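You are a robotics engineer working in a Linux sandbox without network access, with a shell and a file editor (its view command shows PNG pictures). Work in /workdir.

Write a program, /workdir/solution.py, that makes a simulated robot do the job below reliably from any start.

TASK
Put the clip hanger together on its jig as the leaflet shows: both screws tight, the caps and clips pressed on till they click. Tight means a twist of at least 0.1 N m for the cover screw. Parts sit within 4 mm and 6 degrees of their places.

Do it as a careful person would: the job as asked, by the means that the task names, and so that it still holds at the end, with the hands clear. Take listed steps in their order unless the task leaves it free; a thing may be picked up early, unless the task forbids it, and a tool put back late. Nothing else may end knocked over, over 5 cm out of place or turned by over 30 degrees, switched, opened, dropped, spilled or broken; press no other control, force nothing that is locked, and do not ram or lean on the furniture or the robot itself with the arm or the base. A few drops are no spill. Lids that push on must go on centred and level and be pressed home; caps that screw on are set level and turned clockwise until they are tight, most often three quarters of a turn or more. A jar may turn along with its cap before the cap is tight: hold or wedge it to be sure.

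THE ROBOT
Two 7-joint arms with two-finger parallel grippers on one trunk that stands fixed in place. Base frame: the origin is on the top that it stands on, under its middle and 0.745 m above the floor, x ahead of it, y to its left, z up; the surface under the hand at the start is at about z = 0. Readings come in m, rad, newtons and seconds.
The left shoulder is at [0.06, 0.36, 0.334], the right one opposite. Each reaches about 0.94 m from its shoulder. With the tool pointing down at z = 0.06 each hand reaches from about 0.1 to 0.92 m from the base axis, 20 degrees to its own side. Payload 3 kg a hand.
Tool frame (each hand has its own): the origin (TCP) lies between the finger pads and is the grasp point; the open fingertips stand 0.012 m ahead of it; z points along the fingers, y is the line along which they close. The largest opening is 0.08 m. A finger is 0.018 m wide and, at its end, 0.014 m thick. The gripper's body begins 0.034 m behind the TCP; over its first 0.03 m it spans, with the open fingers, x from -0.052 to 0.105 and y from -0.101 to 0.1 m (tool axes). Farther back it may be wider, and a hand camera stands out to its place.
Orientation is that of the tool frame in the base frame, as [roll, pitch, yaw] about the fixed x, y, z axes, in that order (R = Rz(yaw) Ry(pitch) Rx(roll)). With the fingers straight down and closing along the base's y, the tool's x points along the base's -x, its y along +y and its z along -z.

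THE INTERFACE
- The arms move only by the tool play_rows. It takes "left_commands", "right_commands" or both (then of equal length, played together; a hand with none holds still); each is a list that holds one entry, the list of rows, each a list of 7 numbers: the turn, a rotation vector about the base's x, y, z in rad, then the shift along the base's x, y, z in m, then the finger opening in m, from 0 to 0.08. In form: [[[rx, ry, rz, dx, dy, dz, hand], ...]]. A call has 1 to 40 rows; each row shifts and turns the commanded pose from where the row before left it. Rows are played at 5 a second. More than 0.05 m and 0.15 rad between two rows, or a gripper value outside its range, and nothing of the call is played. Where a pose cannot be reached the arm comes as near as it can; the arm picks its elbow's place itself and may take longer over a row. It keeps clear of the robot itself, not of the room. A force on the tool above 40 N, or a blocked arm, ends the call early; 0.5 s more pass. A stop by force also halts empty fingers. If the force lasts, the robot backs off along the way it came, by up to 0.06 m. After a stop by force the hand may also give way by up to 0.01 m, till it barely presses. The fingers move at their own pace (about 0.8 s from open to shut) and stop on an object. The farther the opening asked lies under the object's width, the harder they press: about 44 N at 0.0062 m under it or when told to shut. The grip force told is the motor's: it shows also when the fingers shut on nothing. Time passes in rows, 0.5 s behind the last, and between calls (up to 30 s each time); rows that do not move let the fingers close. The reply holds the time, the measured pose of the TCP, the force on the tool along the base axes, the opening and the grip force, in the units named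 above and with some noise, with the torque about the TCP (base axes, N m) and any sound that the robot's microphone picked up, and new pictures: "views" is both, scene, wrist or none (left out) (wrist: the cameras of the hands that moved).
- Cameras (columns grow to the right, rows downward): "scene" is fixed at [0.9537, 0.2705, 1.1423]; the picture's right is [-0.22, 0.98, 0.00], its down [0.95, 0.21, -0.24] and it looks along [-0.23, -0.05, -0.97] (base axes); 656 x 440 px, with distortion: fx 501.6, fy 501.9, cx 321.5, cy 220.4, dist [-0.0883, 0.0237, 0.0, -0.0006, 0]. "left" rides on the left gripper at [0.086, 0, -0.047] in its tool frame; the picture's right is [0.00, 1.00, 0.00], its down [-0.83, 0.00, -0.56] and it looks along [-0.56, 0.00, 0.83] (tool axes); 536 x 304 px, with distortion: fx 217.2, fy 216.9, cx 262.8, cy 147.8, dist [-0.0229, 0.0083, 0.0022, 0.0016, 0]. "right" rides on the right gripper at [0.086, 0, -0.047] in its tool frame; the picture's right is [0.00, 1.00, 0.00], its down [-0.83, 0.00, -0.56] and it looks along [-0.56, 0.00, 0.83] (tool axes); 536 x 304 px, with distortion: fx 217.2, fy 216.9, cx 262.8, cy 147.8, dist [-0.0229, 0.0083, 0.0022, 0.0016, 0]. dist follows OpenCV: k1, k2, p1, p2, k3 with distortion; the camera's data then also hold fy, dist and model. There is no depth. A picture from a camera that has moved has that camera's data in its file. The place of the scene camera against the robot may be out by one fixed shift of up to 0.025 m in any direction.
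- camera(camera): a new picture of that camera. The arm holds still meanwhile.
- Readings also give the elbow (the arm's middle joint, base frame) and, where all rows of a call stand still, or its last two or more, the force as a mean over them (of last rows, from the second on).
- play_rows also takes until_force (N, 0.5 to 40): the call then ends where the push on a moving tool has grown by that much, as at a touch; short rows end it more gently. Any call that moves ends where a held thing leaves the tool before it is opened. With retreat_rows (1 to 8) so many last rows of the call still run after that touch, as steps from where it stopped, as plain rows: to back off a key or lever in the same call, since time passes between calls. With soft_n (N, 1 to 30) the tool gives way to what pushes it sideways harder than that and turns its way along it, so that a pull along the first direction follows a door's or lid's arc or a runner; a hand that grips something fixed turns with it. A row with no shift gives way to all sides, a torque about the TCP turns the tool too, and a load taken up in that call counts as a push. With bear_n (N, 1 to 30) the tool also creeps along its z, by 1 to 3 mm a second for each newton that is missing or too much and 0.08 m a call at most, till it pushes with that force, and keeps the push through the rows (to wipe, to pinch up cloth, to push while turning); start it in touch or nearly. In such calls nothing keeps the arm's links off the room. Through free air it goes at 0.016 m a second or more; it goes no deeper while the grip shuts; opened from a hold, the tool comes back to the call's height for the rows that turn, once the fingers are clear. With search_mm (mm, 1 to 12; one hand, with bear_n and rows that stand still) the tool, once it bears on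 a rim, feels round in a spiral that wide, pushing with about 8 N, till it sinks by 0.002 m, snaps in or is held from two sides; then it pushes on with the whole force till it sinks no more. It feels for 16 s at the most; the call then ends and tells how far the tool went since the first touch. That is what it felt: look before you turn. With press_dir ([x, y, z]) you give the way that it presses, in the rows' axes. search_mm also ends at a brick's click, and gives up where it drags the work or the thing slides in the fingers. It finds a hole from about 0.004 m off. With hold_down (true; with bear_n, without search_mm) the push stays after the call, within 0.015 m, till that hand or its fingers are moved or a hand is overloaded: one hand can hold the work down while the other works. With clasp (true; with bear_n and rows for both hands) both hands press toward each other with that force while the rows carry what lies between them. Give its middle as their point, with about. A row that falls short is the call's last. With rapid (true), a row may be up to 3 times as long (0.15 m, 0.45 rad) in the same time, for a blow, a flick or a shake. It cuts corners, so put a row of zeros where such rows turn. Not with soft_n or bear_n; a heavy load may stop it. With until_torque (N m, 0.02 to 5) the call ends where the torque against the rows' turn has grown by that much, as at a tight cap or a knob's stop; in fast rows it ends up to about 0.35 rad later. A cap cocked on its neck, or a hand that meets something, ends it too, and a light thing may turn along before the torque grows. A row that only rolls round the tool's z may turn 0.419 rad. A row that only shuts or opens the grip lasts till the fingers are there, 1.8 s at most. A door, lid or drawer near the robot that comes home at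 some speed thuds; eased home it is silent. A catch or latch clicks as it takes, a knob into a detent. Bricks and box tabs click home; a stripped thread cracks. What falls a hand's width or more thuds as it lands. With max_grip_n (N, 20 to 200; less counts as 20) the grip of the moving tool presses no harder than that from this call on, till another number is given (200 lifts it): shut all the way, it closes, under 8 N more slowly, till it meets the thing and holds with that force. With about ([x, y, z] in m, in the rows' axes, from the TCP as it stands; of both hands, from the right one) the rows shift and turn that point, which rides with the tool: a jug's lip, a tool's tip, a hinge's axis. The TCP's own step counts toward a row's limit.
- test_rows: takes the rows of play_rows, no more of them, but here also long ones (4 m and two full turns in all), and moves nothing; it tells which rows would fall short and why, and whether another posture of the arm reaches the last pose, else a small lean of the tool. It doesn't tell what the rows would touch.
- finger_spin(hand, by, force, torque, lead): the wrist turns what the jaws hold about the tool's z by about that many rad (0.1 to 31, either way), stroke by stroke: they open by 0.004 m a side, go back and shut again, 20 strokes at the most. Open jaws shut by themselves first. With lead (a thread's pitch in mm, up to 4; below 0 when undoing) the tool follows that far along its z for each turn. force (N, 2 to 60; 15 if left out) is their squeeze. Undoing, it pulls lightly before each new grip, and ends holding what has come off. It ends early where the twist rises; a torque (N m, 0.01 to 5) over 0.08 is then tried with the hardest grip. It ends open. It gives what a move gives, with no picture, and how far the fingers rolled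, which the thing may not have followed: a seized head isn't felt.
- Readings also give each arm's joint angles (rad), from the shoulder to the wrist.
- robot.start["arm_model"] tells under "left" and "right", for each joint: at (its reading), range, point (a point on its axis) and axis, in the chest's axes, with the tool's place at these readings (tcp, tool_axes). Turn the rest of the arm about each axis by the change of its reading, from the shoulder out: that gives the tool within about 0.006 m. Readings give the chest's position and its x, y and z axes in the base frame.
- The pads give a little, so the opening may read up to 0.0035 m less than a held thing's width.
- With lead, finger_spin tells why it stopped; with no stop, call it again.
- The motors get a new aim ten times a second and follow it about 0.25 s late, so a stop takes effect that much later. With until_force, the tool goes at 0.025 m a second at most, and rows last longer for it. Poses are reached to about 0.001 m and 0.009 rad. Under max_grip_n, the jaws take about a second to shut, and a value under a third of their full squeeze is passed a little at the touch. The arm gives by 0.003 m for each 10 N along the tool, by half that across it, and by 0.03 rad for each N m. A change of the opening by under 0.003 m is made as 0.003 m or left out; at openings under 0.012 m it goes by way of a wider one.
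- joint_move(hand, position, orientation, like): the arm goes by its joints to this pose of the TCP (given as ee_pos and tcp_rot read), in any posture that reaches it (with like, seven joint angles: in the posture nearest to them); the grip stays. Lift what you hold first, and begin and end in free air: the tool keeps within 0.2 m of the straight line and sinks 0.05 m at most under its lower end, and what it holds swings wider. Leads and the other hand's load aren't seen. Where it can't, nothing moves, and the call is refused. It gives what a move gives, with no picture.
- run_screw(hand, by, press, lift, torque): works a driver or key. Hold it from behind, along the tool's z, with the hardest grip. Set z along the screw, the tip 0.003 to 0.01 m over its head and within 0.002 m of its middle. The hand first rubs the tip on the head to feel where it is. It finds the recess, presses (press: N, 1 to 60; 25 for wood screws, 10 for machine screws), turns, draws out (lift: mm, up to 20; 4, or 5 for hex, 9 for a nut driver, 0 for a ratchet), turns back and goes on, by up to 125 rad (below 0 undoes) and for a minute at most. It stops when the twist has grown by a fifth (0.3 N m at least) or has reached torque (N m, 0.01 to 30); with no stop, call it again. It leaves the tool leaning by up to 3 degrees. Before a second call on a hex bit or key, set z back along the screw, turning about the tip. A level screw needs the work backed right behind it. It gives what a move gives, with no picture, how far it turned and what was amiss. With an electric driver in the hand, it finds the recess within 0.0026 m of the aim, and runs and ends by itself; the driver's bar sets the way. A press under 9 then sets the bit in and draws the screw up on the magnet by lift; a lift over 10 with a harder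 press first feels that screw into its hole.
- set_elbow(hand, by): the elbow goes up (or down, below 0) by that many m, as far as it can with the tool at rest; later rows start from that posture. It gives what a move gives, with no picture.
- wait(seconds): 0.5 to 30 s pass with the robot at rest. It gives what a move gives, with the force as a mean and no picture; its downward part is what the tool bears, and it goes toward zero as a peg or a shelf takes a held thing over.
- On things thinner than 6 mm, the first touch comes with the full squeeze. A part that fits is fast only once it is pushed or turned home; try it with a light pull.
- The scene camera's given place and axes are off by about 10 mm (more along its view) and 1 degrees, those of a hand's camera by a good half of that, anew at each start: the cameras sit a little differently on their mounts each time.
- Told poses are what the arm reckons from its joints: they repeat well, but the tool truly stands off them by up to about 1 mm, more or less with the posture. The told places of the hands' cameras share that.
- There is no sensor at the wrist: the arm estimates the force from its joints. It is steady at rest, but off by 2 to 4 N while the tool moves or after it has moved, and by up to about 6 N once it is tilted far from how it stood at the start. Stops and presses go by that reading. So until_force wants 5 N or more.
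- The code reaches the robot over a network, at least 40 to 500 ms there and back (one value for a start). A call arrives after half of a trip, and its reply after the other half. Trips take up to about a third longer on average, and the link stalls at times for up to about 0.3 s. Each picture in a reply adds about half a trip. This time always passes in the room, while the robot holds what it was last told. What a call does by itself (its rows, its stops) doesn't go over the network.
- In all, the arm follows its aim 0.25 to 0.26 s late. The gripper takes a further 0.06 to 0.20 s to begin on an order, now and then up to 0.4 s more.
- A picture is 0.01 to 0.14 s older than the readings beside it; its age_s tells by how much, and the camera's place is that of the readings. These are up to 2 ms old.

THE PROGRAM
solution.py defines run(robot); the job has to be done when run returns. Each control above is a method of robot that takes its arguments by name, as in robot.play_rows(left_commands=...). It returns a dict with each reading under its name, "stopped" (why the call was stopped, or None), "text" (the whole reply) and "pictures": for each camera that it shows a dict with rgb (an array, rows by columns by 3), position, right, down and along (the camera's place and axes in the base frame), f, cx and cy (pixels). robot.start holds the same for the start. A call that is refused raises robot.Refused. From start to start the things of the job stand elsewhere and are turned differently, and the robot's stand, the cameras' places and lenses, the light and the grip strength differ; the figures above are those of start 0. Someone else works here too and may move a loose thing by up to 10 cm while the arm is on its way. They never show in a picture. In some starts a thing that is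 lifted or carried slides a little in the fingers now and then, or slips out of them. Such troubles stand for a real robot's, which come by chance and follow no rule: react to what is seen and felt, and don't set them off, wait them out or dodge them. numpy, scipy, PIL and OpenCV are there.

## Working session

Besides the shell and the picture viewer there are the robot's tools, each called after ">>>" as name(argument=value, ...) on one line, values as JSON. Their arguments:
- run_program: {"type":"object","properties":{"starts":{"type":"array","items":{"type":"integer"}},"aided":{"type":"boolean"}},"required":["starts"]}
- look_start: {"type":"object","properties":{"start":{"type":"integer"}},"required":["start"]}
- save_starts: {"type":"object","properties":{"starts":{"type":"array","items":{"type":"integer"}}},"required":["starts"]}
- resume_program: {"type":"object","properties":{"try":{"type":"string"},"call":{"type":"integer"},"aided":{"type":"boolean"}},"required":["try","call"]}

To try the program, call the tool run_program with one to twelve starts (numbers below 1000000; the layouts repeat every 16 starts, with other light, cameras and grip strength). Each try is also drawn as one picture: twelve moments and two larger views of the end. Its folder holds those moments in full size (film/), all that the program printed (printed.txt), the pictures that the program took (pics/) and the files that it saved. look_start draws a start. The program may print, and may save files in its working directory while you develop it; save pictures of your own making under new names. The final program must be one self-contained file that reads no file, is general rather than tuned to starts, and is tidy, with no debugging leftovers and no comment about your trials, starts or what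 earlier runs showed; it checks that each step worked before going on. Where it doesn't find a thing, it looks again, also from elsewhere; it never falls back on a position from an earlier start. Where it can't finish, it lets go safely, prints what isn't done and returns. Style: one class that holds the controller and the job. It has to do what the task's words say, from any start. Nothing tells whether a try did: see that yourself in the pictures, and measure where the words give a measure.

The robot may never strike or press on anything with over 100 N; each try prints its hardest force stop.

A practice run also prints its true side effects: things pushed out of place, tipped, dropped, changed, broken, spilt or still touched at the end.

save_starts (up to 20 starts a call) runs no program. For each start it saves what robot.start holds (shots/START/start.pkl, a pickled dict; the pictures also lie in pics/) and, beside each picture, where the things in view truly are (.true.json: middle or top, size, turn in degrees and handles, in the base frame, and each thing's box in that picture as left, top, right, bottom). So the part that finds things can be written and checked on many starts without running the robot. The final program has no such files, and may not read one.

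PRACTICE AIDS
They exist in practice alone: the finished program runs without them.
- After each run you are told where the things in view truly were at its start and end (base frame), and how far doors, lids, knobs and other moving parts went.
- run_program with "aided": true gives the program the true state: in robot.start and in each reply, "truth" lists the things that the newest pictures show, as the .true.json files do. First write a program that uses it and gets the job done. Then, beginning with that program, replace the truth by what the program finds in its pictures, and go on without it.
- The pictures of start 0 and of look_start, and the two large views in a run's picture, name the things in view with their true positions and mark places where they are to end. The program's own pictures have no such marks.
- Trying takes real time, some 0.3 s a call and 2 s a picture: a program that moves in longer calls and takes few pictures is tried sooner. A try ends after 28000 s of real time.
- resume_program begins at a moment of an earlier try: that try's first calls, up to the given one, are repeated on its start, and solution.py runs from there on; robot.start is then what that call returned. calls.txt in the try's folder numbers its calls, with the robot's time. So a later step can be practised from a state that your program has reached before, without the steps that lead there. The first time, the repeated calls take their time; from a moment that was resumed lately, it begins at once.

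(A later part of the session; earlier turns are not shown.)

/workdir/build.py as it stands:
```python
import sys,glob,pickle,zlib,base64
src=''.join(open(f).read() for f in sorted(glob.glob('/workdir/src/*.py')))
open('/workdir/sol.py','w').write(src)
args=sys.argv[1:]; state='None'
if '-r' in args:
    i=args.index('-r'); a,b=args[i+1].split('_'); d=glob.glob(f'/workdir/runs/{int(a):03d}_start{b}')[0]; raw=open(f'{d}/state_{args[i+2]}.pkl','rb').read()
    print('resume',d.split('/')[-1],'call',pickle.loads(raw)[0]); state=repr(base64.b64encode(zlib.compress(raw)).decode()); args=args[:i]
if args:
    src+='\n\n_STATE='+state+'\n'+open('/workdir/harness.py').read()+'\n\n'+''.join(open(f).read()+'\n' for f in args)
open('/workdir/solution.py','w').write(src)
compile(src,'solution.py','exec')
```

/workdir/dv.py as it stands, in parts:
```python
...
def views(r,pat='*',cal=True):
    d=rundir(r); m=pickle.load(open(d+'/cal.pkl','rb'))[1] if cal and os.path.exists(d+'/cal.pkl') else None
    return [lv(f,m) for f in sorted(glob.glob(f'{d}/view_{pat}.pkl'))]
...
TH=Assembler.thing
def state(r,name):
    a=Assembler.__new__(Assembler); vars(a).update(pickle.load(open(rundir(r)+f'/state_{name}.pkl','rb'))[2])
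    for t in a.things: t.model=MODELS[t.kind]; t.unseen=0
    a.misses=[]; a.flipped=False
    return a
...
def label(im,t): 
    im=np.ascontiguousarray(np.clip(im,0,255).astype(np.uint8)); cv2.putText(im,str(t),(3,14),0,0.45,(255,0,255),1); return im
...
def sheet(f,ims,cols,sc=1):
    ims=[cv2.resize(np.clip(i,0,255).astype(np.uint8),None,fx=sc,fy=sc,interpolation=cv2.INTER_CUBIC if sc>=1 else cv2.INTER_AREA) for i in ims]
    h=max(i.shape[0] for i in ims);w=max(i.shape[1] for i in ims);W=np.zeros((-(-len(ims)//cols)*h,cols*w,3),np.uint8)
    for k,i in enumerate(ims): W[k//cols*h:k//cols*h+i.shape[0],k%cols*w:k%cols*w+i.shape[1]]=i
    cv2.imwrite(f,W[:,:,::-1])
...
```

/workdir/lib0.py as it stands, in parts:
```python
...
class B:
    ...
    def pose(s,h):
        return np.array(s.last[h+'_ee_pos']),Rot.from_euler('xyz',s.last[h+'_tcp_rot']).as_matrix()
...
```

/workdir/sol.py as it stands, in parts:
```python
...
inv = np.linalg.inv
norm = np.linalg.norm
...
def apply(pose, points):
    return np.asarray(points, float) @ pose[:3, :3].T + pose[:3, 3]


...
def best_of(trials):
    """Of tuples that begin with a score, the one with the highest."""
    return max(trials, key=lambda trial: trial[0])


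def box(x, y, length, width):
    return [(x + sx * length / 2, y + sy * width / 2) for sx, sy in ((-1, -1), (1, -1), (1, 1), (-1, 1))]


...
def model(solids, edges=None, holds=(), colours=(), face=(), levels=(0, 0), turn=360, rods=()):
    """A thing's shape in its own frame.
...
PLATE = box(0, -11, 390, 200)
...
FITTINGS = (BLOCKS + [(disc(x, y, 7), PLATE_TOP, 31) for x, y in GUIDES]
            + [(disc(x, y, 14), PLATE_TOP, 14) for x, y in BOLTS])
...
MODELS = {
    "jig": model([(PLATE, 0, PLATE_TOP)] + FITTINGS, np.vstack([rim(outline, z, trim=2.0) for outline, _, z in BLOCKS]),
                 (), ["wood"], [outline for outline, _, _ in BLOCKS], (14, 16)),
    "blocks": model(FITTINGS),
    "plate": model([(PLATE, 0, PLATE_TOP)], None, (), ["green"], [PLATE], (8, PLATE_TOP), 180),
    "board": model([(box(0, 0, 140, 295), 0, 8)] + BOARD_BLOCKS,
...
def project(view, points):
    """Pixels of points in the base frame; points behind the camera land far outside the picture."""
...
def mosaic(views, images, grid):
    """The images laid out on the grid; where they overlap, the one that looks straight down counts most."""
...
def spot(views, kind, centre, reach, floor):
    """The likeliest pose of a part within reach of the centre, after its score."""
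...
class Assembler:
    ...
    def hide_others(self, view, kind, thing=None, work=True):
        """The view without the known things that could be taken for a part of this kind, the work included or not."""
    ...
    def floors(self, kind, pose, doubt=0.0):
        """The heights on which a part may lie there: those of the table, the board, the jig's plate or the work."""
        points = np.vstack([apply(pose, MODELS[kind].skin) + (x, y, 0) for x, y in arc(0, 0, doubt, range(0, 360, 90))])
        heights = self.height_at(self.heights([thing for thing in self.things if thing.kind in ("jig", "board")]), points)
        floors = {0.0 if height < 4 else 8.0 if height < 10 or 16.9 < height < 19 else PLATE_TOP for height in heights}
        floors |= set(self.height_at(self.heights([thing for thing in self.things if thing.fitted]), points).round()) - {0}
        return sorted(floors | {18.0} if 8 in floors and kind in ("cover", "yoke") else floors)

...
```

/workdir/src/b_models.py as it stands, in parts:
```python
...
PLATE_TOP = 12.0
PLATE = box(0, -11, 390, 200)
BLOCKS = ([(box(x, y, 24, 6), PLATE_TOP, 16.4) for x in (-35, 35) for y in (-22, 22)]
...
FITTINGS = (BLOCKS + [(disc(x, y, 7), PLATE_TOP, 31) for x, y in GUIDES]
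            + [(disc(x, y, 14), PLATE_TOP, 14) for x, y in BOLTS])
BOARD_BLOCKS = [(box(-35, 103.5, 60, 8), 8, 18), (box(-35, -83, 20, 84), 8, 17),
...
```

View /workdir/v/a.png

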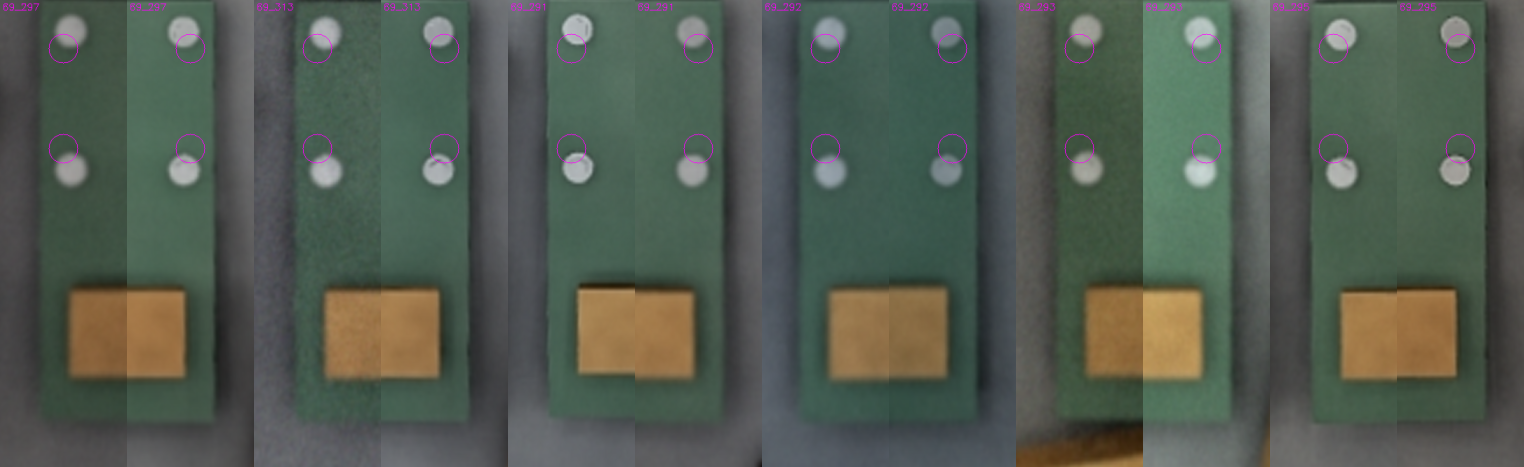

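```bash
cd /workdir && cat > t_b.py <<'E'
exec(open('dv.py').read())
ims=[]
for r in ['69_297','69_292']:
    a=state(r,'prep')
    vs=[v for v in views(r,'*survey*',cal=False)][:12]
    c=.4
    g=np.stack(np.broadcast_arrays(np.arange(-220,220,c)[None],np.arange(125,-125,-c)[:,None],12.),-1)
    G=apply(a.jig.pose,g)
    im=np.dstack([mosaic(vs,[np.ascontiguousarray(v.rgb[...,k]) for v in vs],G) for k in range(3)])
    im=np.ascontiguousarray(im.clip(0,255).astype(np.uint8))
    f=lambda o:np.int32([((x+220)/c,(125-y)/c) for x,y in o])
    cv2.polylines(im,[f(PLATE)],True,(255,0,255),1)
    cv2.polylines(im,[f(box(0,0,390,200))],True,(0,255,255),1)
    for o,_,_ in FITTINGS: cv2.polylines(im,[f(o)],True,(255,0,255),1)
    ims.append(label(im,r))
sheet('v/a.png',ims,1,0.9)
E
python3 t_b.py
```

```text
(no output)
```

View /workdir/v/a.png

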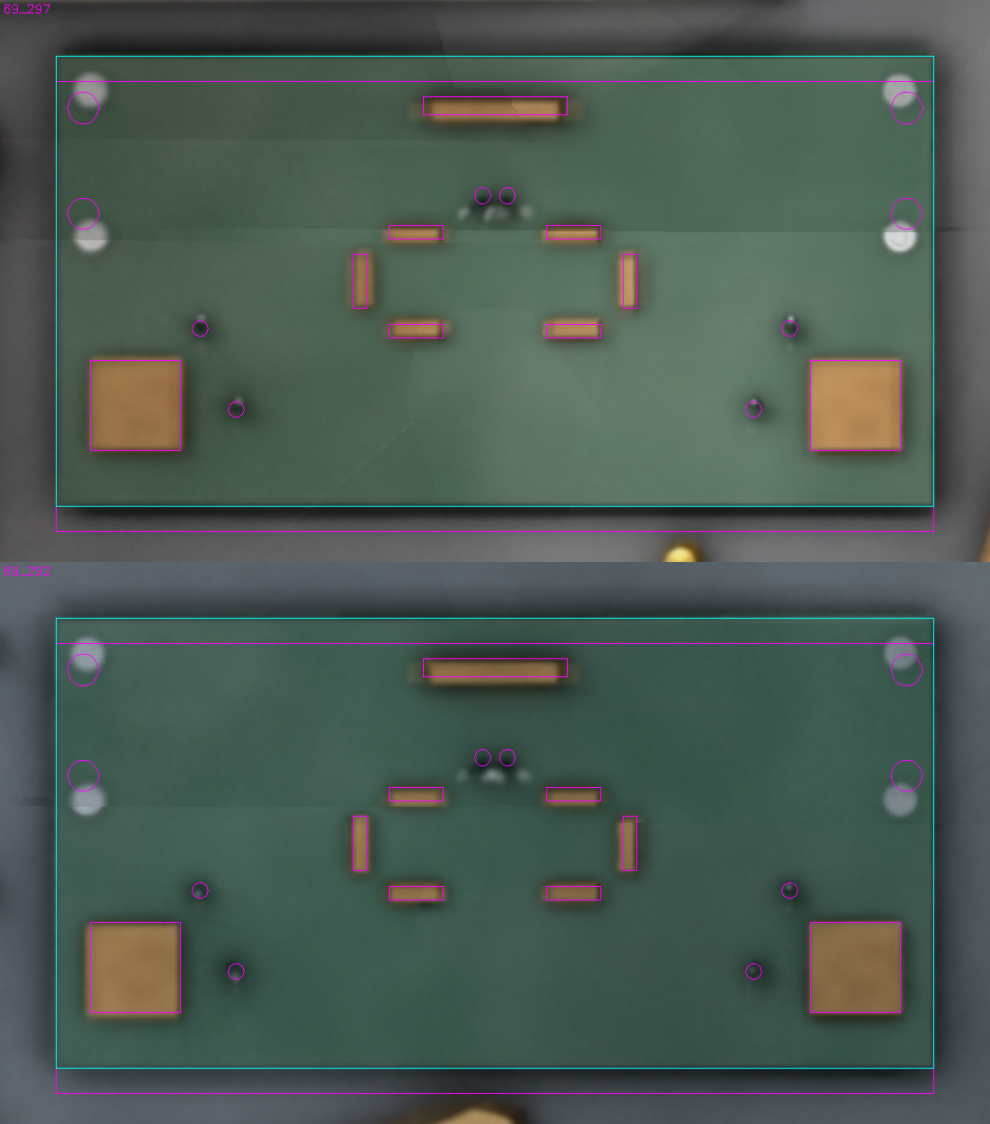

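```bash
cd /workdir && sed -i 's/^PLATE = box(0, -11, 390, 200)/PLATE = box(0, 0, 390, 200)/; s/^BOLTS = .*/BOLTS = [(side * 180, y) for side in (-1, 1) for y in (85, 20)]/; s/(disc(x, y, 14), PLATE_TOP, 14) for x, y in BOLTS/(disc(x, y, 15), PLATE_TOP, 14) for x, y in BOLTS/' src/b_models.py && python3 build.py && awk '/STATE screw1/{f=1} f' runs/069_start297/log.txt | grep -v '^   #' | cut -c1-150 | grep -E '^(inspect|pick|find_again|survey|measure|seek \[.*screw)' | head -50; cat src/f_plan.py
```

```text
seek [v69 v70] screw [401.9 202.8  16.3] 60 screw(394.7 202.8 14.2 y0.0 t74.0) True -> (315.7 197.8 2.2 y0.0 t74.0) 
measure screw(394.7 202.8 14.2 y0.0 t74.0) (315.7 197.8 2.2 y0.0 t74.0) [v69 v70] -> [0.48 (328.7 204.6 13.0 y-51.0 t29.0)] err [-84.1 157.8 -12.4] ya
measure screw(394.7 202.8 14.2 y0.0 t74.0) (394.7 202.8 14.2 y0.0 t74.0) [v69 v70] -> [0.54 (397.8 192.2 1.0 y96.0 t29.0)] err [-17.6 151.8 -24.4] yaw
inspect left screw(397.8 192.2 1.0 y96.0 t29.0) -> [v69 v70] 
seek [v71 v72] screw [397.4 195.8   7.6] 60 screw(397.8 192.2 1.0 y96.0 t29.0) True -> (320.2 198.8 14.2 y0.0 t74.0) 
measure screw(397.8 192.2 1.0 y96.0 t29.0) (320.2 198.8 14.2 y0.0 t74.0) [v71 v72] -> [0.41 (325.0 192.6 1.0 y48.0 t29.0)] err [-87.6 151.3 -24.4] yaw
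measure screw(397.8 192.2 1.0 y96.0 t29.0) (397.8 192.2 1.0 y96.0 t29.0) [v71 v72] -> [0.49 (398.8 195.5 13.0 y141.0 t29.0)] err [-19.1 153.8 -12.4] y
inspect left screw(398.8 195.5 13.0 y141.0 t29.0) -> [v71 v72] 
measure screw(398.8 195.5 13.0 y141.0 t29.0) (398.8 195.5 13.0 y141.0 t29.0) [v73] -> [0.56 (397.4 193.5 13.0 y12.0 t29.0)] err [-14.1 150.3 -12.4] ya
measure screw(398.8 195.5 13.0 y141.0 t29.0) (398.8 195.5 13.0 y141.0 t29.0) [v71 v72 v73] -> [0.37 (391.9 207.4 14.2 y-51.0 t74.0)] err [-18.6 157.8 
pick left screw(391.9 207.4 14.2 y-51.0 t74.0) {spot=(-1.6 0.0 11.1 y0.0 t29.0) pose=(-7.4 0.0 21.6 y0.0 t29.0) opening=25.00 cost=0.57} [v71 v72] -> 
seek [v74 v75] screw [396.4 201.8  16.3] 60 screw(391.9 207.4 14.2 y-51.0 t74.0) True -> (316.2 197.8 2.2 y0.0 t74.0) 
measure screw(391.9 207.4 14.2 y-51.0 t74.0) (316.2 197.8 2.2 y0.0 t74.0) [v74 v75] -> [0.50 (327.6 203.6 13.0 y-39.0 t29.0)] err [-84.6 157.3 -12.4] 
measure screw(391.9 207.4 14.2 y-51.0 t74.0) (391.9 207.4 14.2 y-51.0 t74.0) [v74 v75] -> [0.57 (399.6 192.3 1.0 y108.0 t29.0)] err [-16.6 151.8 -24.4
inspect left screw(399.6 192.3 1.0 y108.0 t29.0) -> [v74 v75] 
seek [v76 v77] screw [398.4 195.8   7.6] 60 screw(399.6 192.3 1.0 y108.0 t29.0) True -> (320.2 198.8 14.2 y0.0 t74.0) 
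measure screw(399.6 192.3 1.0 y108.0 t29.0) (320.2 198.8 14.2 y0.0 t74.0) [v76 v77] -> [0.47 (328.0 203.4 13.0 y-36.0 t29.0)] err [-84.1 157.3 -12.4] 
measure screw(399.6 192.3 1.0 y108.0 t29.0) (399.6 192.3 1.0 y108.0 t29.0) [v76 v77] -> [0.46 (399.4 195.7 13.0 y144.0 t29.0)] err [-18.6 153.8 -12.4]
inspect left screw(328.0 203.4 13.0 y-36.0 t29.0) -> [v76 v77] 
measure screw(328.0 203.4 13.0 y-36.0 t29.0) (328.0 203.4 13.0 y-36.0 t29.0) [v78] -> [0.54 (331.2 197.1 13.0 y27.0 t29.0)] err [-80.6 154.8 -12.4] ya
measure screw(328.0 203.4 13.0 y-36.0 t29.0) (328.0 203.4 13.0 y-36.0 t29.0) [v76 v77 v78] -> [0.45 (335.2 192.0 14.2 y126.0 t74.0)] err [-84.1 153.8 
pick left screw(335.2 192.0 14.2 y126.0 t74.0) {spot=(3.9 0.0 7.4 y-150.0 t74.0) pose=(-10.0 0.8 12.9 y-159.8 t49.1) opening=28.00 cost=5.57} [v76 v77
seek [v79 v80] screw [330.9 197.8  16.3] 60 screw(335.2 192.0 14.2 y126.0 t74.0) True -> (390.7 199.8 14.2 y0.0 t74.0) 
measure screw(335.2 192.0 14.2 y126.0 t74.0) (390.7 199.8 14.2 y0.0 t74.0) [v79 v80] -> [0.42 (391.5 191.7 14.2 y66.0 t74.0)] err [-20.6 154.3 -15.7] 
measure screw(335.2 192.0 14.2 y126.0 t74.0) (335.2 192.0 14.2 y126.0 t74.0) [v79 v80] -> [0.50 (329.0 193.2 1.0 y99.0 t29.0)] err [-86.6 152.8 -24.4]
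inspect left screw(329.0 193.2 1.0 y99.0 t29.0) -> [v79 v80] 
seek [v81 v82] screw [328.4 196.8   7.6] 60 screw(329.0 193.2 1.0 y99.0 t29.0) True -> (390.2 200.8 14.2 y0.0 t74.0) 
measure screw(329.0 193.2 1.0 y99.0 t29.0) (390.2 200.8 14.2 y0.0 t74.0) [v81 v82] -> [0.44 (391.7 191.9 14.2 y72.0 t74.0)] err [-21.1 154.8 -15.7] ya
measure screw(329.0 193.2 1.0 y99.0 t29.0) (329.0 193.2 1.0 y99.0 t29.0) [v81 v82] -> [0.46 (330.7 191.7 1.0 y102.0 t29.0)] err [-85.1 151.3 -24.4] ya
seek [v81 v82] screw [328.4 196.8   7.6] 60 screw(329.0 193.2 1.0 y99.0 t29.0) False -> (390.2 200.8 14.2 y0.0 t74.0) 
measure screw(329.0 193.2 1.0 y99.0 t29.0) (390.2 200.8 14.2 y0.0 t74.0) [v81 v82] -> [0.44 (391.7 191.9 14.2 y72.0 t74.0)] err [-21.1 154.8 -15.7] ya
measure screw(329.0 193.2 1.0 y99.0 t29.0) (329.0 193.2 1.0 y99.0 t29.0) [v81 v82] -> [0.46 (330.7 191.7 1.0 y102.0 t29.0)] err [-85.1 151.3 -24.4] ya
inspect left screw(329.0 193.2 1.0 y99.0 t29.0) -> [] 
seek [v83] screw [328.4 196.8   7.6] 200 screw(329.0 193.2 1.0 y99.0 t29.0) -> (391.2 197.8 14.2 y0.0 t74.0) 
find_again left screw(391.2 197.8 14.2 y0.0 t74.0) -> None 
seek [v84 v85] screw [398.4 197.8  16.3] 60 screw(391.2 197.8 14.2 y0.0 t74.0) True -> (313.2 199.8 2.2 y0.0 t74.0) 
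measure screw(391.2 197.8 14.2 y0.0 t74.0) (313.2 199.8 2.2 y0.0 t74.0) [v84 v85] -> [0.35 (323.3 197.5 1.0 y-3.0 t29.0)] err [-88.1 153.3 -24.4] yaw 
measure screw(391.2 197.8 14.2 y0.0 t74.0) (391.2 197.8 14.2 y0.0 t74.0) [v84 v85] -> [0.44 (397.3 202.9 13.0 y-87.0 t29.0)] err [-17.6 155.3 -12.4] y
seek [v84 v85] screw [398.4 197.8  16.3] 60 screw(391.2 197.8 14.2 y0.0 t74.0) False -> (313.2 199.8 2.2 y0.0 t74.0) 
measure screw(391.2 197.8 14.2 y0.0 t74.0) (313.2 199.8 2.2 y0.0 t74.0) [v84 v85] -> [0.35 (323.3 197.5 1.0 y-3.0 t29.0)] err [-88.1 153.3 -24.4] yaw 
measure screw(391.2 197.8 14.2 y0.0 t74.0) (391.2 197.8 14.2 y0.0 t74.0) [v84 v85] -> [0.44 (397.3 202.9 13.0 y-87.0 t29.0)] err [-17.6 155.3 -12.4] y
inspect left screw(391.2 197.8 14.2 y0.0 t74.0) -> [] 
seek [v86] screw [398.4 197.8  16.3] 200 screw(391.2 197.8 14.2 y0.0 t74.0) -> (317.2 197.8 14.2 y0.0 t74.0) 
find_again left screw(317.2 197.8 14.2 y0.0 t74.0) -> None 
seek [v87 v88] screw [324.4 197.8  16.3] 60 screw(317.2 197.8 14.2 y0.0 t74.0) True -> (390.2 195.8 14.2 y0.0 t74.0) 
measure screw(317.2 197.8 14.2 y0.0 t74.0) (390.2 195.8 14.2 y0.0 t74.0) [v87 v88] -> [0.41 (395.9 194.4 13.0 y-162.0 t29.0)] err [-22.6 149.3 -12.4] 
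measure screw(317.2 197.8 14.2 y0.0 t74.0) (317.2 197.8 14.2 y0.0 t74.0) [v87 v88] -> [0.43 (323.1 201.8 1.0 y-24.0 t29.0)] err [-88.6 156.3 -24.4] ya
seek [v87 v88] screw [324.4 197.8  16.3] 60 screw(317.2 197.8 14.2 y0.0 t74.0) False -> (390.2 195.8 14.2 y0.0 t74.0) 
measure screw(317.2 197.8 14.2 y0.0 t74.0) (390.2 195.8 14.2 y0.0 t74.0) [v87 v88] -> [0.41 (395.9 194.4 13.0 y-162.0 t29.0)] err [-22.6 149.3 -12.4] 
measure screw(317.2 197.8 14.2 y0.0 t74.0) (317.2 197.8 14.2 y0.0 t74.0) [v87 v88] -> [0.43 (323.1 201.8 1.0 y-24.0 t29.0)] err [-88.6 156.3 -24.4] ya

    # ------------------------------------------------------------ keeping clear

    @staticmethod
    def thing(kind, pose):
        return SimpleNamespace(kind=kind, pose=pose, model=MODELS[kind], fitted=False, unseen=0)

    @staticmethod
    def heights(things):
        """A map of how high the things stand, one mm to a cell."""
        prisms = [apply(thing.pose, prism) for thing in things for prism in thing.model.prisms]
        heights = np.zeros((2000, 1400), np.float32)
        for prism in sorted(prisms, key=lambda prism: prism[:, 2].max()):
            hull = cv2.convexHull(np.int32(16 * (prism[:, :2] - CORNER)))
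            cv2.fillConvexPoly(heights, hull, prism[:, 2].max(), shift=4)
        return heights

    def lying(self, without=None):
        """The known things that are in no hand."""
        apart = [held.thing for held in self.held.values() if held] + [without]
        return [thing for thing in self.things if not any(thing is other for other in apart)]

    def relief(self, without=None, caution=1):
        """The height of all that lies about, widened by 2, 7 and 12 mm, or not at all if caution is 0."""
        heights = np.maximum(self.heights(self.lying(without)), self.ceiling)
        return {margin: cv2.dilate(heights, np.ones((2 * margin * caution + 1,) * 2)) for margin in (2, 7, 12)}

    @staticmethod
    def height_at(heights, points):
        column, row = np.clip(np.round(points[..., :2] - CORNER).astype(int), 0, (1399, 1999)).T
        return heights[row, column].T

    def depth(self, heights, points, floor=0.0):
        """How far the deepest of the points lies in the relief; below zero, how far it is above it.

        A flipped hand comes in low, so it may reach under the side of the leaning leaflet.
        """
        for thing in self.things if self.flipped else ():
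            if thing.kind == "leaflet":
                x, y, z = apply(inv(thing.pose), points).T
                points = points[(np.abs(np.abs(x) - 210) > 20) | (y > 170) | (z < 20) | (z > 1.73 * y - 50)]
        return (np.maximum(self.height_at(heights, points), floor) - points[:, 2]).max()

    @staticmethod
    def fingers(opening):
        return np.array([(x, side * (opening / 2 + y), z) for side in (-1, 1) for x in np.linspace(-9, 9, 5)
                         for y, z in ((0, -TIP), (5, -TIP), (10, -TIP), (14, -TIP), (16, 9), (22, 17), (28, 25))])

    def bulk(self, hand, angles):
        """Points on the gripper's body and the arm at these joint angles."""
        pose, joints, axes = self.links(hand, angles)
        back = axes[4] * np.sign(axes[4] @ (joints[3] - joints[4]))
        inward = axes[5] * self.side(hand)
        balls = [(apply(pose, (0, 0, 207)), 55), (joints[4], 75)]
        balls += [(joints[3] + aside * axes[3], 72) for aside in (-70, 0, 70)]
        balls += [(centre, 75) for centre in np.linspace(joints[1], joints[2], 12)]
        balls += [(joints[4] + along * back + aside * inward, radius + along / 15) for along in range(0, 331, 30)
                  for aside, radius in ((0, 62), (np.interp(along, (120, 270), (82, 10)), 54))]
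        points = np.vstack([centre + radius * BALL for centre, radius in balls])
        return np.vstack([apply(pose, BODY), points[norm(points[:, :2] - joints[0, :2], axis=1) > 120]])

    def is_clear(self, hand, pose, relief, margin=4.0):
        angles = self.posture(hand, pose)
        return angles is not None and self.depth(relief[7], self.bulk(hand, angles)) < -margin

    def hoist(self, hand, pose, low, floor, relief):
        """The pose, raised till the arm and the low points on the hand are clear, and the cost of its posture."""
        pose = shift(z=max(self.depth(relief[12], apply(pose, low), floor) + 8, 0)) @ pose
        for _ in range(8):
            angles = self.posture(hand, pose)
            depth = self.depth(relief[12], apply(pose, BODY) if angles is None else self.bulk(hand, angles))
            if depth < -6 or pose[2, 3] > 400:
                break
            pose = shift(z=min(depth + 10, 60)) @ pose
        return pose, 50 * (angles is None) + 200 * (depth > 0)

    def way(self, hand, stops, relief):
        """The poses of the lowest clear way through the stops, and its cost."""
        flat = stops[:1] + [pose for a, b in zip(stops, stops[1:]) for pose in self.line(hand, a, b)]
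        held = self.held[hand]
        low = self.fingers(self.opening[hand])
        if held:
            low = np.vstack([low, apply(held.pose, held.thing.model.skin)])
        floor = 0 if len(flat) < 5 else 20 if held else 45
        heights = [self.hoist(hand, pose, low, floor, relief)[0][2, 3] for pose in flat]
        poses, costs = zip(*(self.hoist(hand, shift(z=height - pose[2, 3]) @ pose, low, floor, relief)
                             for pose, height in zip(flat, ndimage.maximum_filter1d(heights, 3))))
        lift = sum(raised[2, 3] - pose[2, 3] for raised, pose in zip(poses, flat))
        corners = [stops[0], *poses, stops[-1]]
        return (len(flat) + sum(costs) + lift / (20 if held else 100),
                [pose for a, b in zip(corners, corners[1:]) for pose in self.line(hand, a, b, 40)])

    def travel(self, hand, goal, opening=None):
        """Takes the hand to the goal, over or round everything known; returns why it was stopped, or None.

        The elbow sinks as the hand turns, so it is raised again after each part of the turn.
        """
        if opening is not None:
            self.opening[hand] = opening
        if self.flipped:
            return self.move(hand, goal)
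        self.raise_elbow(hand)
        start, relief = self.aim[hand], self.relief()
        cost, poses = self.way(hand, [start, goal], relief)
        direct = self.line(hand, start, goal)
        if cost > 2 * len(direct) + 15:
            for radius in (120, 240):
                for x, y in arc(0, 0, radius, range(0, 360, 60)):
                    other = self.way(hand, [start, shift(x, y) @ direct[len(direct) // 2], goal], relief)
                    cost, poses = min((cost, poses), other, key=lambda way: way[0])
        turned = np.cumsum([norm(gap(a, b)[3:]) for a, b in zip([start] + poses, poses)])
        legs = turned // (turned[-1] / (turned[-1] // 65 + 1) + 0.01)
        for leg in np.unique(legs):
            stopped = self.play(hand, [pose for pose, own in zip(poses, legs) if own == leg])
            if stopped:
                return stopped
            self.raise_elbow(hand)
        return None

    def viewpoint(self, hand, point, distance, yaw, pitch=20.0):
        """A clear pose from which the hand's camera looks at the point, as near to the wish as can be."""
        relief = self.relief()
        changes = sorted((abs(turn) / 45 + abs(tip) / 12 + farther / 30, turn, tip, farther)
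                         for turn in range(-180, 180, 30) for tip in range(-50, 21, 10) for farther in range(0, 241, 30))
        for _, turn, tip, farther in changes:
            pose = shift(*point) @ spin(z=yaw + turn) @ spin(y=pitch + tip) @ shift(*-LENS - SIGHT * (distance + farther))
            if self.depth(relief[12], apply(pose, self.fingers(self.opening[hand])), 15) < -8:
                if self.is_clear(hand, pose, relief, 10):
                    return pose
        return None
```

```bash
cd /workdir && cat src/e_robot.py
```

```text
class Assembler:
    """The controller and the job.

    A hand's pose is that of its upright frame: the origin is the grasp point, z points back along the fingers,
    y is the closing line and the camera is on the side of -x.
    """

    def __init__(self, robot):
        self.robot = robot
        self.reply = robot.start
        self.arms = robot.start["arm_model"]
        self.chest = 1000 * np.array(robot.start["chest position"])
        self.aim = {hand: self.hand(hand) for hand in HANDS}
        self.opening = dict.fromkeys(HANDS, WIDE)
        self.mount = {camera: np.eye(4) for camera in HANDS + ("scene",)}
        self.cast = {camera: cast_of(picture["rgb"].astype(np.float32))
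                     for camera, picture in robot.start["pictures"].items()}
        self.held = dict.fromkeys(HANDS)
        self.things = [self.thing("base", shift(*self.shoulder(hand)[:2])) for hand in HANDS]
        self.ceiling = 275.0
        self.jig = None
        self.flipped = False
        self.heard = ""
        self.misses = []

    # ------------------------------------------------------------ readings

    def call(self, control, **arguments):
        self.reply = getattr(self.robot, control)(**arguments)
        self.heard += str(self.reply.get("heard") or "")
        return self.reply

    @property
    def clicked(self):
        return "snap" in self.heard or "click" in self.heard

    def hand(self, hand):
        pose = shift(*1000 * np.array(self.reply[hand + "_ee_pos"]))
        pose[:3, :3] = Rotation.from_euler("xyz", self.reply[hand + "_tcp_rot"]).as_matrix()
        return pose @ DOWN

    def width(self, hand):
        return 1000 * self.reply[hand + "_gripper_width"]

    def force(self, hand):
        return np.array(self.reply[hand + "_contact_force"])

    def view(self, camera, picture):
        told = shift(*1000 * np.array(picture["position"]))
        told[:3, :3] = Rotation.from_matrix(np.c_[picture["right"], picture["down"], picture["along"]]).as_matrix()
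        view = SimpleNamespace(
            camera=camera, rgb=picture["rgb"].astype(np.float32), told=told, pose=told @ self.mount[camera],
            matrix=np.array([[picture["f"], 0, picture["cx"]], [0, picture.get("fy", picture["f"]), picture["cy"]],
                             [0, 0, 1]]),
            lens=np.array(picture.get("dist", np.zeros(5)), float), cast=self.cast[camera],
            clear=np.pad(np.ones(np.array(picture["rgb"].shape[:2]) - 4, np.float32), 2))
        view.maps = colours(view.rgb, view.cast)
        if camera in HANDS:
            view.hand, view.width = self.hand(camera), self.width(camera)
            self.mask_fingers(view, 0.5 if self.mount[camera][:3, 3].any() else 7.0)
        return view

    @staticmethod
    def mask_fingers(view, margin):
        half = view.width / 2
        for side in (-1, 1):
            for levels in (((-TIP, 0, 14.5, 9), (9, 0, 15.5, 9.5)), ((9, 6, 15.5, 9.5), (34, 14, 30, 11))):
                corners = [(sx * (depth + margin), side * (half + y), z - margin)
                           for z, inner, outer, depth in levels for y in (inner - margin, outer + margin)
                           for sx in (-1, 1)]
                cv2.fillConvexPoly(view.clear, shadow(view, apply(view.hand, corners)), 0)

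    def snap(self, hand):
        """A picture from the hand's camera, with the arm at rest."""
        self.play(hand, [self.aim[hand]] * 2, views="wrist")
        return self.view(hand, self.reply["pictures"][hand])

    # ------------------------------------------------------------ the arms

    def shoulder(self, hand):
        return self.chest + 1000 * np.array(self.arms[hand]["point"][0])

    def side(self, hand):
        """The way round that the arm's first joint turns: the arms are mirror images."""
        return self.arms[hand]["axis"][0][2]

    def distance(self, hand, pose):
        return norm(pose[:2, 3] - self.shoulder(hand)[:2])

    def nearest(self, pose):
        return min(HANDS, key=lambda hand: self.distance(hand, pose))

    def bearing(self, hand, pose):
        """The direction from the shoulder to the pose."""
        x, y, _ = pose[:3, 3] - self.shoulder(hand)
        return np.degrees(np.arctan2(y, x))

    def twist(self, hand, pose):
        """The hand's yaw, counted the way round that its wrist can go."""
        middle = self.bearing(hand, pose) + self.side(hand) * (185 if self.flipped else 45)
        return middle + wrap(yaw_of(pose) - middle)

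    def links(self, hand, angles):
        """The hand's pose and the joints' points and axes at these joint angles."""
        arm = self.arms[hand]
        pose, points, axes = shift(*self.chest), [], []
        for point, axis, angle in zip(1000 * np.array(arm["point"]), unit(np.array(arm["axis"])), angles - arm["at"]):
            points.append(apply(pose, point))
            axes.append(pose[:3, :3] @ axis)
            joint = spin(*np.degrees(angle) * axis)
            joint[:3, 3] = point - joint[:3, :3] @ point
            pose = pose @ joint
        tool = shift(*1000 * np.array(arm["tcp"]))
        tool[:3, :3] = np.array(arm["tool_axes"]).T
        return pose @ tool @ DOWN, np.array(points), np.array(axes)

    def posture(self, hand, pose):
        """The joint angles with the elbow up and the hand at the pose, or None if that is hard on the arm."""
        room = norm(apply(pose, BODY)[:, :2] - self.shoulder(hand)[:2], axis=1).min()
        if room < 97 or self.distance(OTHER[hand], pose) < 260:
            return None
        bearing = self.bearing(hand, pose)
        first, last = np.radians((bearing, bearing - self.twist(hand, pose))) * self.side(hand)
        if self.flipped:
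            angles, free = np.array([first, 0.35, 0.1, 2.8, -2.7, 0.1, last + 2.45]), [0, 1, 2, 3, 5, 6]
        else:
            angles, free = np.array([first, 0.7, 0, 1.8, 0, 0.8, last]), [0, 1, 3, 4, 5, 6]
        for _ in range(16):
            now, points, axes = self.links(hand, angles)
            turn = cv2.Rodrigues(pose[:3, :3] @ now[:3, :3].T)[0].ravel()
            error = np.r_[(pose[:3, 3] - now[:3, 3]) / 300, turn]
            if norm(error) < 0.002:
                low, high = np.array(self.arms[hand]["range"]).T
                easy = angles[3] > 0.62 and (self.flipped or abs(angles[4]) < (1.7 if angles[5] > 0.3 else 1.3))
                return angles if easy and np.all(np.minimum(angles - low, high - angles) > JOINT_MARGINS) else None
            jacobian = np.c_[np.cross(axes, now[:3, 3] - points) / 300, axes].T[:, free]
            step = jacobian.T @ np.linalg.solve(jacobian @ jacobian.T + 1e-4 * np.eye(6), error)
            angles[free] += step * min(1, 0.5 / np.abs(step).max())
        return None

    def line(self, hand, start, end, stride=25.0):
        """Poses from start to end, a row apart, turning the way round that the wrist can go."""
        ends = np.array([np.r_[pose[:3, 3], turn_of(pose @ spin(z=-yaw_of(pose)))[:2], self.twist(hand, pose)]
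                         for pose in (start, end)])
        span = ends[1] - ends[0]
        count = int(max(norm(span[:3]) / stride, (norm(span[3:5]) + abs(span[5])) / 8)) + 1
        return [shift(x, y, z) @ spin(a, b) @ spin(z=yaw)
                for x, y, z, a, b, yaw in np.linspace(*ends, count + 1)[1:]]

    def play(self, hand, poses, opening=None, **options):
        """Runs the hand through the poses; returns why it was stopped, or None."""
        if opening is not None:
            self.opening[hand] = float(np.clip(opening, 0, WIDE))
        for first in range(0, len(poses), 40):
            track = [self.aim[hand]] + poses[first:first + 40]
            steps = [gap(a, b) for a, b in zip(track, track[1:])]
            rows = [[*map(float, np.radians(step[3:])), *map(float, step[:3] / 1000), self.opening[hand] / 1000]
                    for step in steps]
            reply = self.call("play_rows", **{hand + "_commands": [rows]}, **options)
            short = any(key.startswith(hand + " hand out of reach") for key in reply)
            astray = np.abs(gap(track[-1], self.hand(hand))).max() > 1.8
            self.aim[hand] = self.hand(hand) if reply["stopped"] or astray else track[-1]
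            self.check_hold(hand)
            if reply["stopped"] or short:
                return reply["stopped"] or "out of reach"
        return None

    def move(self, hand, pose, stride=25.0, **options):
        return self.play(hand, self.line(hand, self.aim[hand], pose, stride), **options)

    def move_joints(self, hand, angles):
        tool = self.links(hand, angles)[0] @ DOWN
        self.call("joint_move", hand=hand, position=(tool[:3, 3] / 1000).tolist(), like=angles.tolist(),
                  orientation=Rotation.from_matrix(tool[:3, :3]).as_euler("xyz").tolist())
        self.aim[hand] = self.hand(hand)

    def raise_elbow(self, hand):
        if abs(self.reply[hand + "_joint angles"][2]) > 0.15:
            self.call("set_elbow", hand=hand, by=0.3)

    def unwind(self, hand):
        """Rolls the hand back from wherever the wrist has spun it."""
        roll = np.degrees(self.reply[hand + "_joint angles"][6]) * self.side(hand)
        angles = np.linspace(0, roll, int(abs(roll) / 8) + 2)[1:]
        self.play(hand, [self.aim[hand] @ spin(z=angle) for angle in angles])
```

```bash
cd /workdir && cat > t_c.py <<'E'
exec(open('dv.py').read())
import re
for d in sys.argv[1:]:
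    r=os.path.basename(d).replace('_start','_')
    try: a=state(r,'prep')
    except Exception as e: continue
    vs=views(r,'0[23]?_survey',cal=False)[:12]
    out=[]
    for kind in ('screw','cap','clip'):
        old=[t for t in a.things if t.kind==kind]; keep=[t for t in a.things if t.kind!=kind]; a.things=list(keep); s=''
        for k in range(3):
            w=[a.hide_others(v,kind) for v in vs]
            sc,p=spot(w,kind,a.jig.pose[:2,3],620,0)
            m=apply(p,MODELS[kind].middle)
            sc2,p=best_of([spot(w,kind,m,15,f) for f in a.floors(kind,p)])
            dd=min([norm(apply(t.pose,t.model.middle)[:2]-m[:2]) for t in old] or [999])
            s+=' %.2f/%.2f'%(sc,sc2)+('' if dd<12 and k<2 else '(%d,%d)'%tuple(apply(inv(a.jig.pose),m)[:2]))
            a.things.append(TH(kind,p))
        a.things=keep+old; out.append(kind+s)
    print(r,' | '.join(out),flush=True)
E
(python3 t_c.py runs/069_* runs/045_* > /tmp/c1.txt 2>&1 &) ; timeout 550 python3 t_c.py runs/055_* runs/036_* > /tmp/c2.txt 2>&1; cat /tmp/c1.txt /tmp/c2.txt
```

```text
069_291 screw 1.18/1.18 0.99/0.99 0.49/0.49(-290,159) | cap 0.78/0.83 0.70/0.76 0.39/0.38(335,141) | clip 0.95/0.95 0.95/0.95 0.67/0.67(-97,-246)
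069_292 screw 1.13/1.13 1.00/1.00 0.38/0.38(-196,97) | cap 0.65/0.70 0.65/0.73 0.41/0.41(-234,-20) | clip 0.92/0.92 0.91/0.92 0.61/0.61(-203,-312)
069_293 screw 1.10/1.10 0.96/0.96 0.38/0.39(-285,180) | cap 0.79/0.82 0.73/0.77 0.41/0.40(125,198) | clip 0.94/0.94 0.92/0.92 0.66/0.66(-189,-296)
069_295 screw 1.34/1.34 1.24/1.24 0.60/0.60(-589,-195) | cap 0.79/0.84 0.75/0.81 0.40/0.44(-324,-179) | clip 0.95/0.95 0.92/0.92 0.65/0.65(-199,-317)
069_296 screw 1.19/1.19 1.00/1.00 0.40/0.41(197,96) | cap 0.65/0.73 0.65/0.69 0.40/0.41(287,-266) | clip 0.94/0.94 0.90/0.90 0.67/0.67(-200,-309)
069_297 screw 1.04/1.04 0.89/0.89(-452,40) 0.72/0.72(-111,589) | cap 0.72/0.75 0.70/0.76 0.39/0.38(80,-125) | clip 0.94/0.94 0.94/0.94 0.70/0.70(-11,481)
069_298 screw 1.28/1.25 1.03/1.03 0.49/0.50(-302,-70) | cap 0.76/0.79 0.70/0.74 0.39/0.38(31,168) | clip 0.97/0.97 0.93/0.93 0.60/0.60(-93,-251)
069_299 screw 1.16/1.16 1.06/1.06 0.45/0.46(196,97) | cap 0.75/0.83 0.70/0.81 0.40/0.42(-216,201) | clip 0.95/0.95 0.95/0.95 0.65/0.65(-366,-334)
069_300 screw 0.89/0.89 0.82/0.81 0.39/0.40(196,97) | cap 0.73/0.79 0.63/0.70 0.41/0.40(197,177) | clip 0.94/0.94 0.93/0.93 0.71/0.71(-205,-314)
069_301 screw 1.62/1.62 1.27/1.27 0.52/0.52(-390,-190) | cap 0.74/0.78 0.68/0.74 0.42/0.42(-99,198) | clip 0.95/0.95 0.95/0.95 0.66/0.66(-190,-309)
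069_302 screw 1.11/1.11 1.03/1.03 0.44/0.45(-196,97) | cap 0.72/0.77 0.66/0.75 0.42/0.43(-330,-176) | clip 0.95/0.95 0.92/0.92 0.60/0.60(-427,-279)
069_313 screw 0.93/0.93 0.83/0.83 0.72/0.72(-595,485) | cap 0.74/0.77 0.71/0.77 0.41/0.40(83,-125) | clip 0.94/0.94 0.92/0.92 0.71/0.71(-16,478)
045_239 screw 1.08/1.11 1.08/1.08 0.73/0.73(-591,-195) | cap 0.75/0.84 0.68/0.76 0.41/0.42(-186,171) | clip 0.95/0.95 0.94/0.94 0.65/0.65(-208,-314)
045_240 screw 1.45/1.45 1.25/1.25 0.48/0.49(-305,143) | cap 0.76/0.80 0.72/0.79 0.39/0.38(17,159) | clip 0.95/0.95 0.91/0.91 0.66/0.66(-192,-295)
045_241 screw 1.29/1.32 1.19/1.19 0.80/0.80(-591,-198) | cap 0.79/0.81 0.70/0.77 0.46/0.42(437,-40) | clip 0.94/0.94 0.94/0.94 0.65/0.65(-199,-309)
045_242 screw 1.43/1.43 1.12/1.12 0.46/0.46(-302,143) | cap 0.73/0.82 0.70/0.77 0.43/0.42(431,-35) | clip 0.95/0.95 0.94/0.94 0.67/0.67(175,-294)
045_243 screw 1.49/1.49 1.42/1.42 0.51/0.52(-290,157) | cap 0.73/0.78 0.65/0.72 0.39/0.41(-525,-110) | clip 0.95/0.95 0.95/0.95 0.59/0.59(-207,-310)
045_244 screw 1.69/1.67 1.43/1.43 0.46/0.46(-431,-333) | cap 0.74/0.78 0.69/0.76 0.43/0.42(-237,-20) | clip 0.92/0.92 0.89/0.90 0.54/0.54(733,242)
045_245 screw 1.36/1.36 1.08/1.08 0.46/0.47(196,97) | cap 0.80/0.84 0.67/0.74 0.44/0.41(125,198) | clip 0.93/0.93 0.90/0.90 0.68/0.68(-202,-308)
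045_247 screw 1.49/1.49 1.35/1.35 0.45/0.46(-196,98) | cap 0.73/0.78 0.72/0.85 0.41/0.42(-153,138) | clip 0.95/0.95 0.93/0.93 0.59/0.59(-194,-301)
045_248 screw 1.02/1.02 0.86/0.86 0.43/0.44(196,97) | cap 0.76/0.81 0.66/0.73 0.39/0.39(215,228) | clip 0.92/0.92 0.89/0.89 0.69/0.69(-198,-306)
045_250 screw 1.48/1.45 0.97/0.97 0.46/0.48(-286,221) | cap 0.76/0.81 0.71/0.76 0.37/0.40(296,-251) | clip 0.96/0.96 0.94/0.94 0.58/0.68(-209,-316)
045_251 screw 1.25/1.25 1.23/1.23 0.49/0.49(-196,97) | cap 0.74/0.85 0.73/0.82 0.41/0.42(95,198) | clip 0.95/0.95 0.94/0.94 0.64/0.64(-196,-311)
055_253 screw 1.41/1.41 1.29/1.29 0.57/0.57(-382,-192) | cap 0.74/0.78 0.68/0.76 0.43/0.42(-99,198) | clip 0.96/0.96 0.95/0.95 0.65/0.65(-100,-244)
055_254 screw 1.32/1.32 1.16/1.16 0.50/0.50(-195,99) | cap 0.73/0.76 0.65/0.75 0.41/0.43(-327,-179) | clip 0.95/0.95 0.95/0.95 0.60/0.60(-447,-375)
055_255 screw 1.57/1.57 1.34/1.34 0.47/0.48(-196,98) | cap 0.71/0.79 0.65/0.71 0.40/0.41(-189,171) | clip 0.96/0.96 0.94/0.94 0.67/0.67(-211,-310)
055_256 screw 1.17/1.17 1.01/0.99 0.41/0.42(-195,97) | cap 0.76/0.79 0.73/0.81 0.40/0.39(-280,203) | clip 0.95/0.95 0.93/0.93 0.64/0.64(-197,-301)
055_257 screw 1.09/1.09 1.00/1.00 0.42/0.43(-196,98) | cap 0.69/0.76 0.67/0.71 0.43/0.43(437,-40) | clip 0.94/0.94 0.94/0.94 0.64/0.64(-205,-311)
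055_258 screw 1.18/1.18 0.74/0.74 0.42/0.43(195,97) | cap 0.71/0.77 0.70/0.78 0.43/0.43(431,-35) | clip 0.95/0.95 0.95/0.95 0.67/0.67(-200,-309)
055_259 screw 1.20/1.20 1.16/1.16 0.43/0.44(-354,-123) | cap 0.69/0.75 0.67/0.72 0.39/0.42(-525,-107) | clip 0.95/0.95 0.94/0.94 0.68/0.68(-204,-319)
055_260 screw 1.68/1.65 1.39/1.39 0.57/0.57(-588,-194) | cap 0.74/0.80 0.73/0.82 0.43/0.42(-234,-20) | clip 0.91/0.91 0.90/0.90 0.61/0.61(-208,-310)
055_261 screw 1.54/1.54 1.38/1.38 0.46/0.47(-197,99) | cap 0.79/0.83 0.74/0.78 0.42/0.40(125,198) | clip 0.94/0.94 0.92/0.92 0.61/0.61(-439,-279)
055_263 screw 1.44/1.44 1.42/1.42 0.49/0.50(-279,152) | cap 0.75/0.81 0.74/0.80 0.43/0.41(-156,138) | clip 0.94/0.94 0.93/0.93 0.61/0.61(-196,-303)
055_264 screw 0.98/0.98 0.88/0.88 0.45/0.45(196,97) | cap 0.67/0.75 0.63/0.69 0.36/0.37(-246,105) | clip 0.94/0.94 0.92/0.92 0.68/0.68(-202,-318)
055_278 screw 2.02/2.02 1.29/1.29 0.58/0.59(-300,207) | cap 0.68/0.77 0.64/0.75 0.40/0.41(-75,147) | clip 0.95/0.95 0.95/0.95 0.63/0.63(-196,-302)
036_226 screw 1.36/1.36 1.11/1.11 0.47/0.48(196,97) | cap 0.74/0.79 0.71/0.80 0.44/0.42(431,-38) | clip 0.96/0.96 0.90/0.90 0.62/0.62(-430,-277)
036_227 screw 1.52/1.52 1.35/1.35 0.52/0.53(-353,-124) | cap 0.79/0.84 0.66/0.74 0.40/0.39(335,141) | clip 0.92/0.92 0.90/0.90 0.72/0.72(-188,-307)
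036_228 screw 1.50/1.50 1.30/1.30 0.49/0.50(-305,-147) | cap 0.77/0.82 0.70/0.73 0.43/0.42(-234,-20) | clip 0.96/0.96 0.91/0.91 0.70/0.71(-193,-304)
036_229 screw 1.23/1.23 1.11/1.11 0.54/0.54(-589,-194) | cap 0.78/0.81 0.70/0.75 0.46/0.43(125,198) | clip 0.94/0.94 0.91/0.91 0.64/0.64(-191,-301)
036_230 screw 1.29/1.29 0.92/0.92 0.44/0.44(-301,209) | cap 0.68/0.76 0.65/0.74 0.38/0.41(-75,147) | clip 0.96/0.96 0.96/0.96 0.67/0.67(-210,-317)
036_231 screw 1.22/1.22 1.13/1.13 0.42/0.43(-196,98) | cap 0.71/0.77 0.62/0.66 0.43/0.41(-156,138) | clip 0.96/0.96 0.95/0.95 0.65/0.65(-197,-307)
036_232 screw 1.17/1.17 1.08/1.08 0.40/0.40(-304,142) | cap 0.66/0.70 0.65/0.70 0.38/0.39(218,228) | clip 0.95/0.95 0.93/0.93 0.57/0.57(-93,-247)
036_234 screw 1.11/1.10 0.92/0.92 0.47/0.47(196,97) | cap 0.79/0.81 0.74/0.80 0.40/0.39(32,168) | clip 0.95/0.95 0.91/0.91 0.67/0.67(-203,-315)
036_235 screw 1.06/1.06 1.02/1.02 0.41/0.41(-197,97) | cap 0.76/0.84 0.74/0.83 0.42/0.41(-414,198) | clip 0.93/0.94 0.91/0.91 0.65/0.65(-197,-311)
036_236 screw 1.13/1.13 0.86/0.88 0.46/0.46(-587,-194) | cap 0.73/0.81 0.72/0.82 0.41/0.41(197,177) | clip 0.93/0.93 0.93/0.93 0.65/0.65(-205,-316)
036_237 screw 1.66/1.66 1.52/1.52 0.84/0.84(-592,-198) | cap 0.80/0.84 0.73/0.80 0.42/0.42(-99,198) | clip 0.95/0.95 0.94/0.94 0.65/0.65(-201,-300)
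036_238 screw 1.07/1.07 0.69/0.69 0.43/0.44(197,97) | cap 0.71/0.76 0.67/0.75 0.41/0.38(-36,180) | clip 0.95/0.95 0.94/0.94 0.66/0.66(-190,-307)
```

```bash
cd /workdir && cat > t_b.py <<'E'
exec(open('dv.py').read())
ims=[]
for r,x,y in [('36_237',-592,-198),('45_241',-591,-198),('69_313',-595,485),('69_297',-111,589),('55_278',-300,207),('55_253',-382,-192)]:
    a=state(r,'prep')
    vs=views(r,'0[23]?_survey',cal=False)[:12]
    p=apply(a.jig.pose,(x,y,4))
    v=best_of([(spot([a.hide_others(v,'screw')],'screw',p,15,0)[0],v) for v in vs])[1]
    im=v.raw.copy(); cv2.circle(im,tuple(np.int32(project(v,p[None])[0])),15,(255,0,255),1)
    ims.append(label(im,r+' '+v.name+str(p.round())))
sheet('v/a.png',ims,3,0.9)
E
python3 t_b.py
```

```text
(no output)
```

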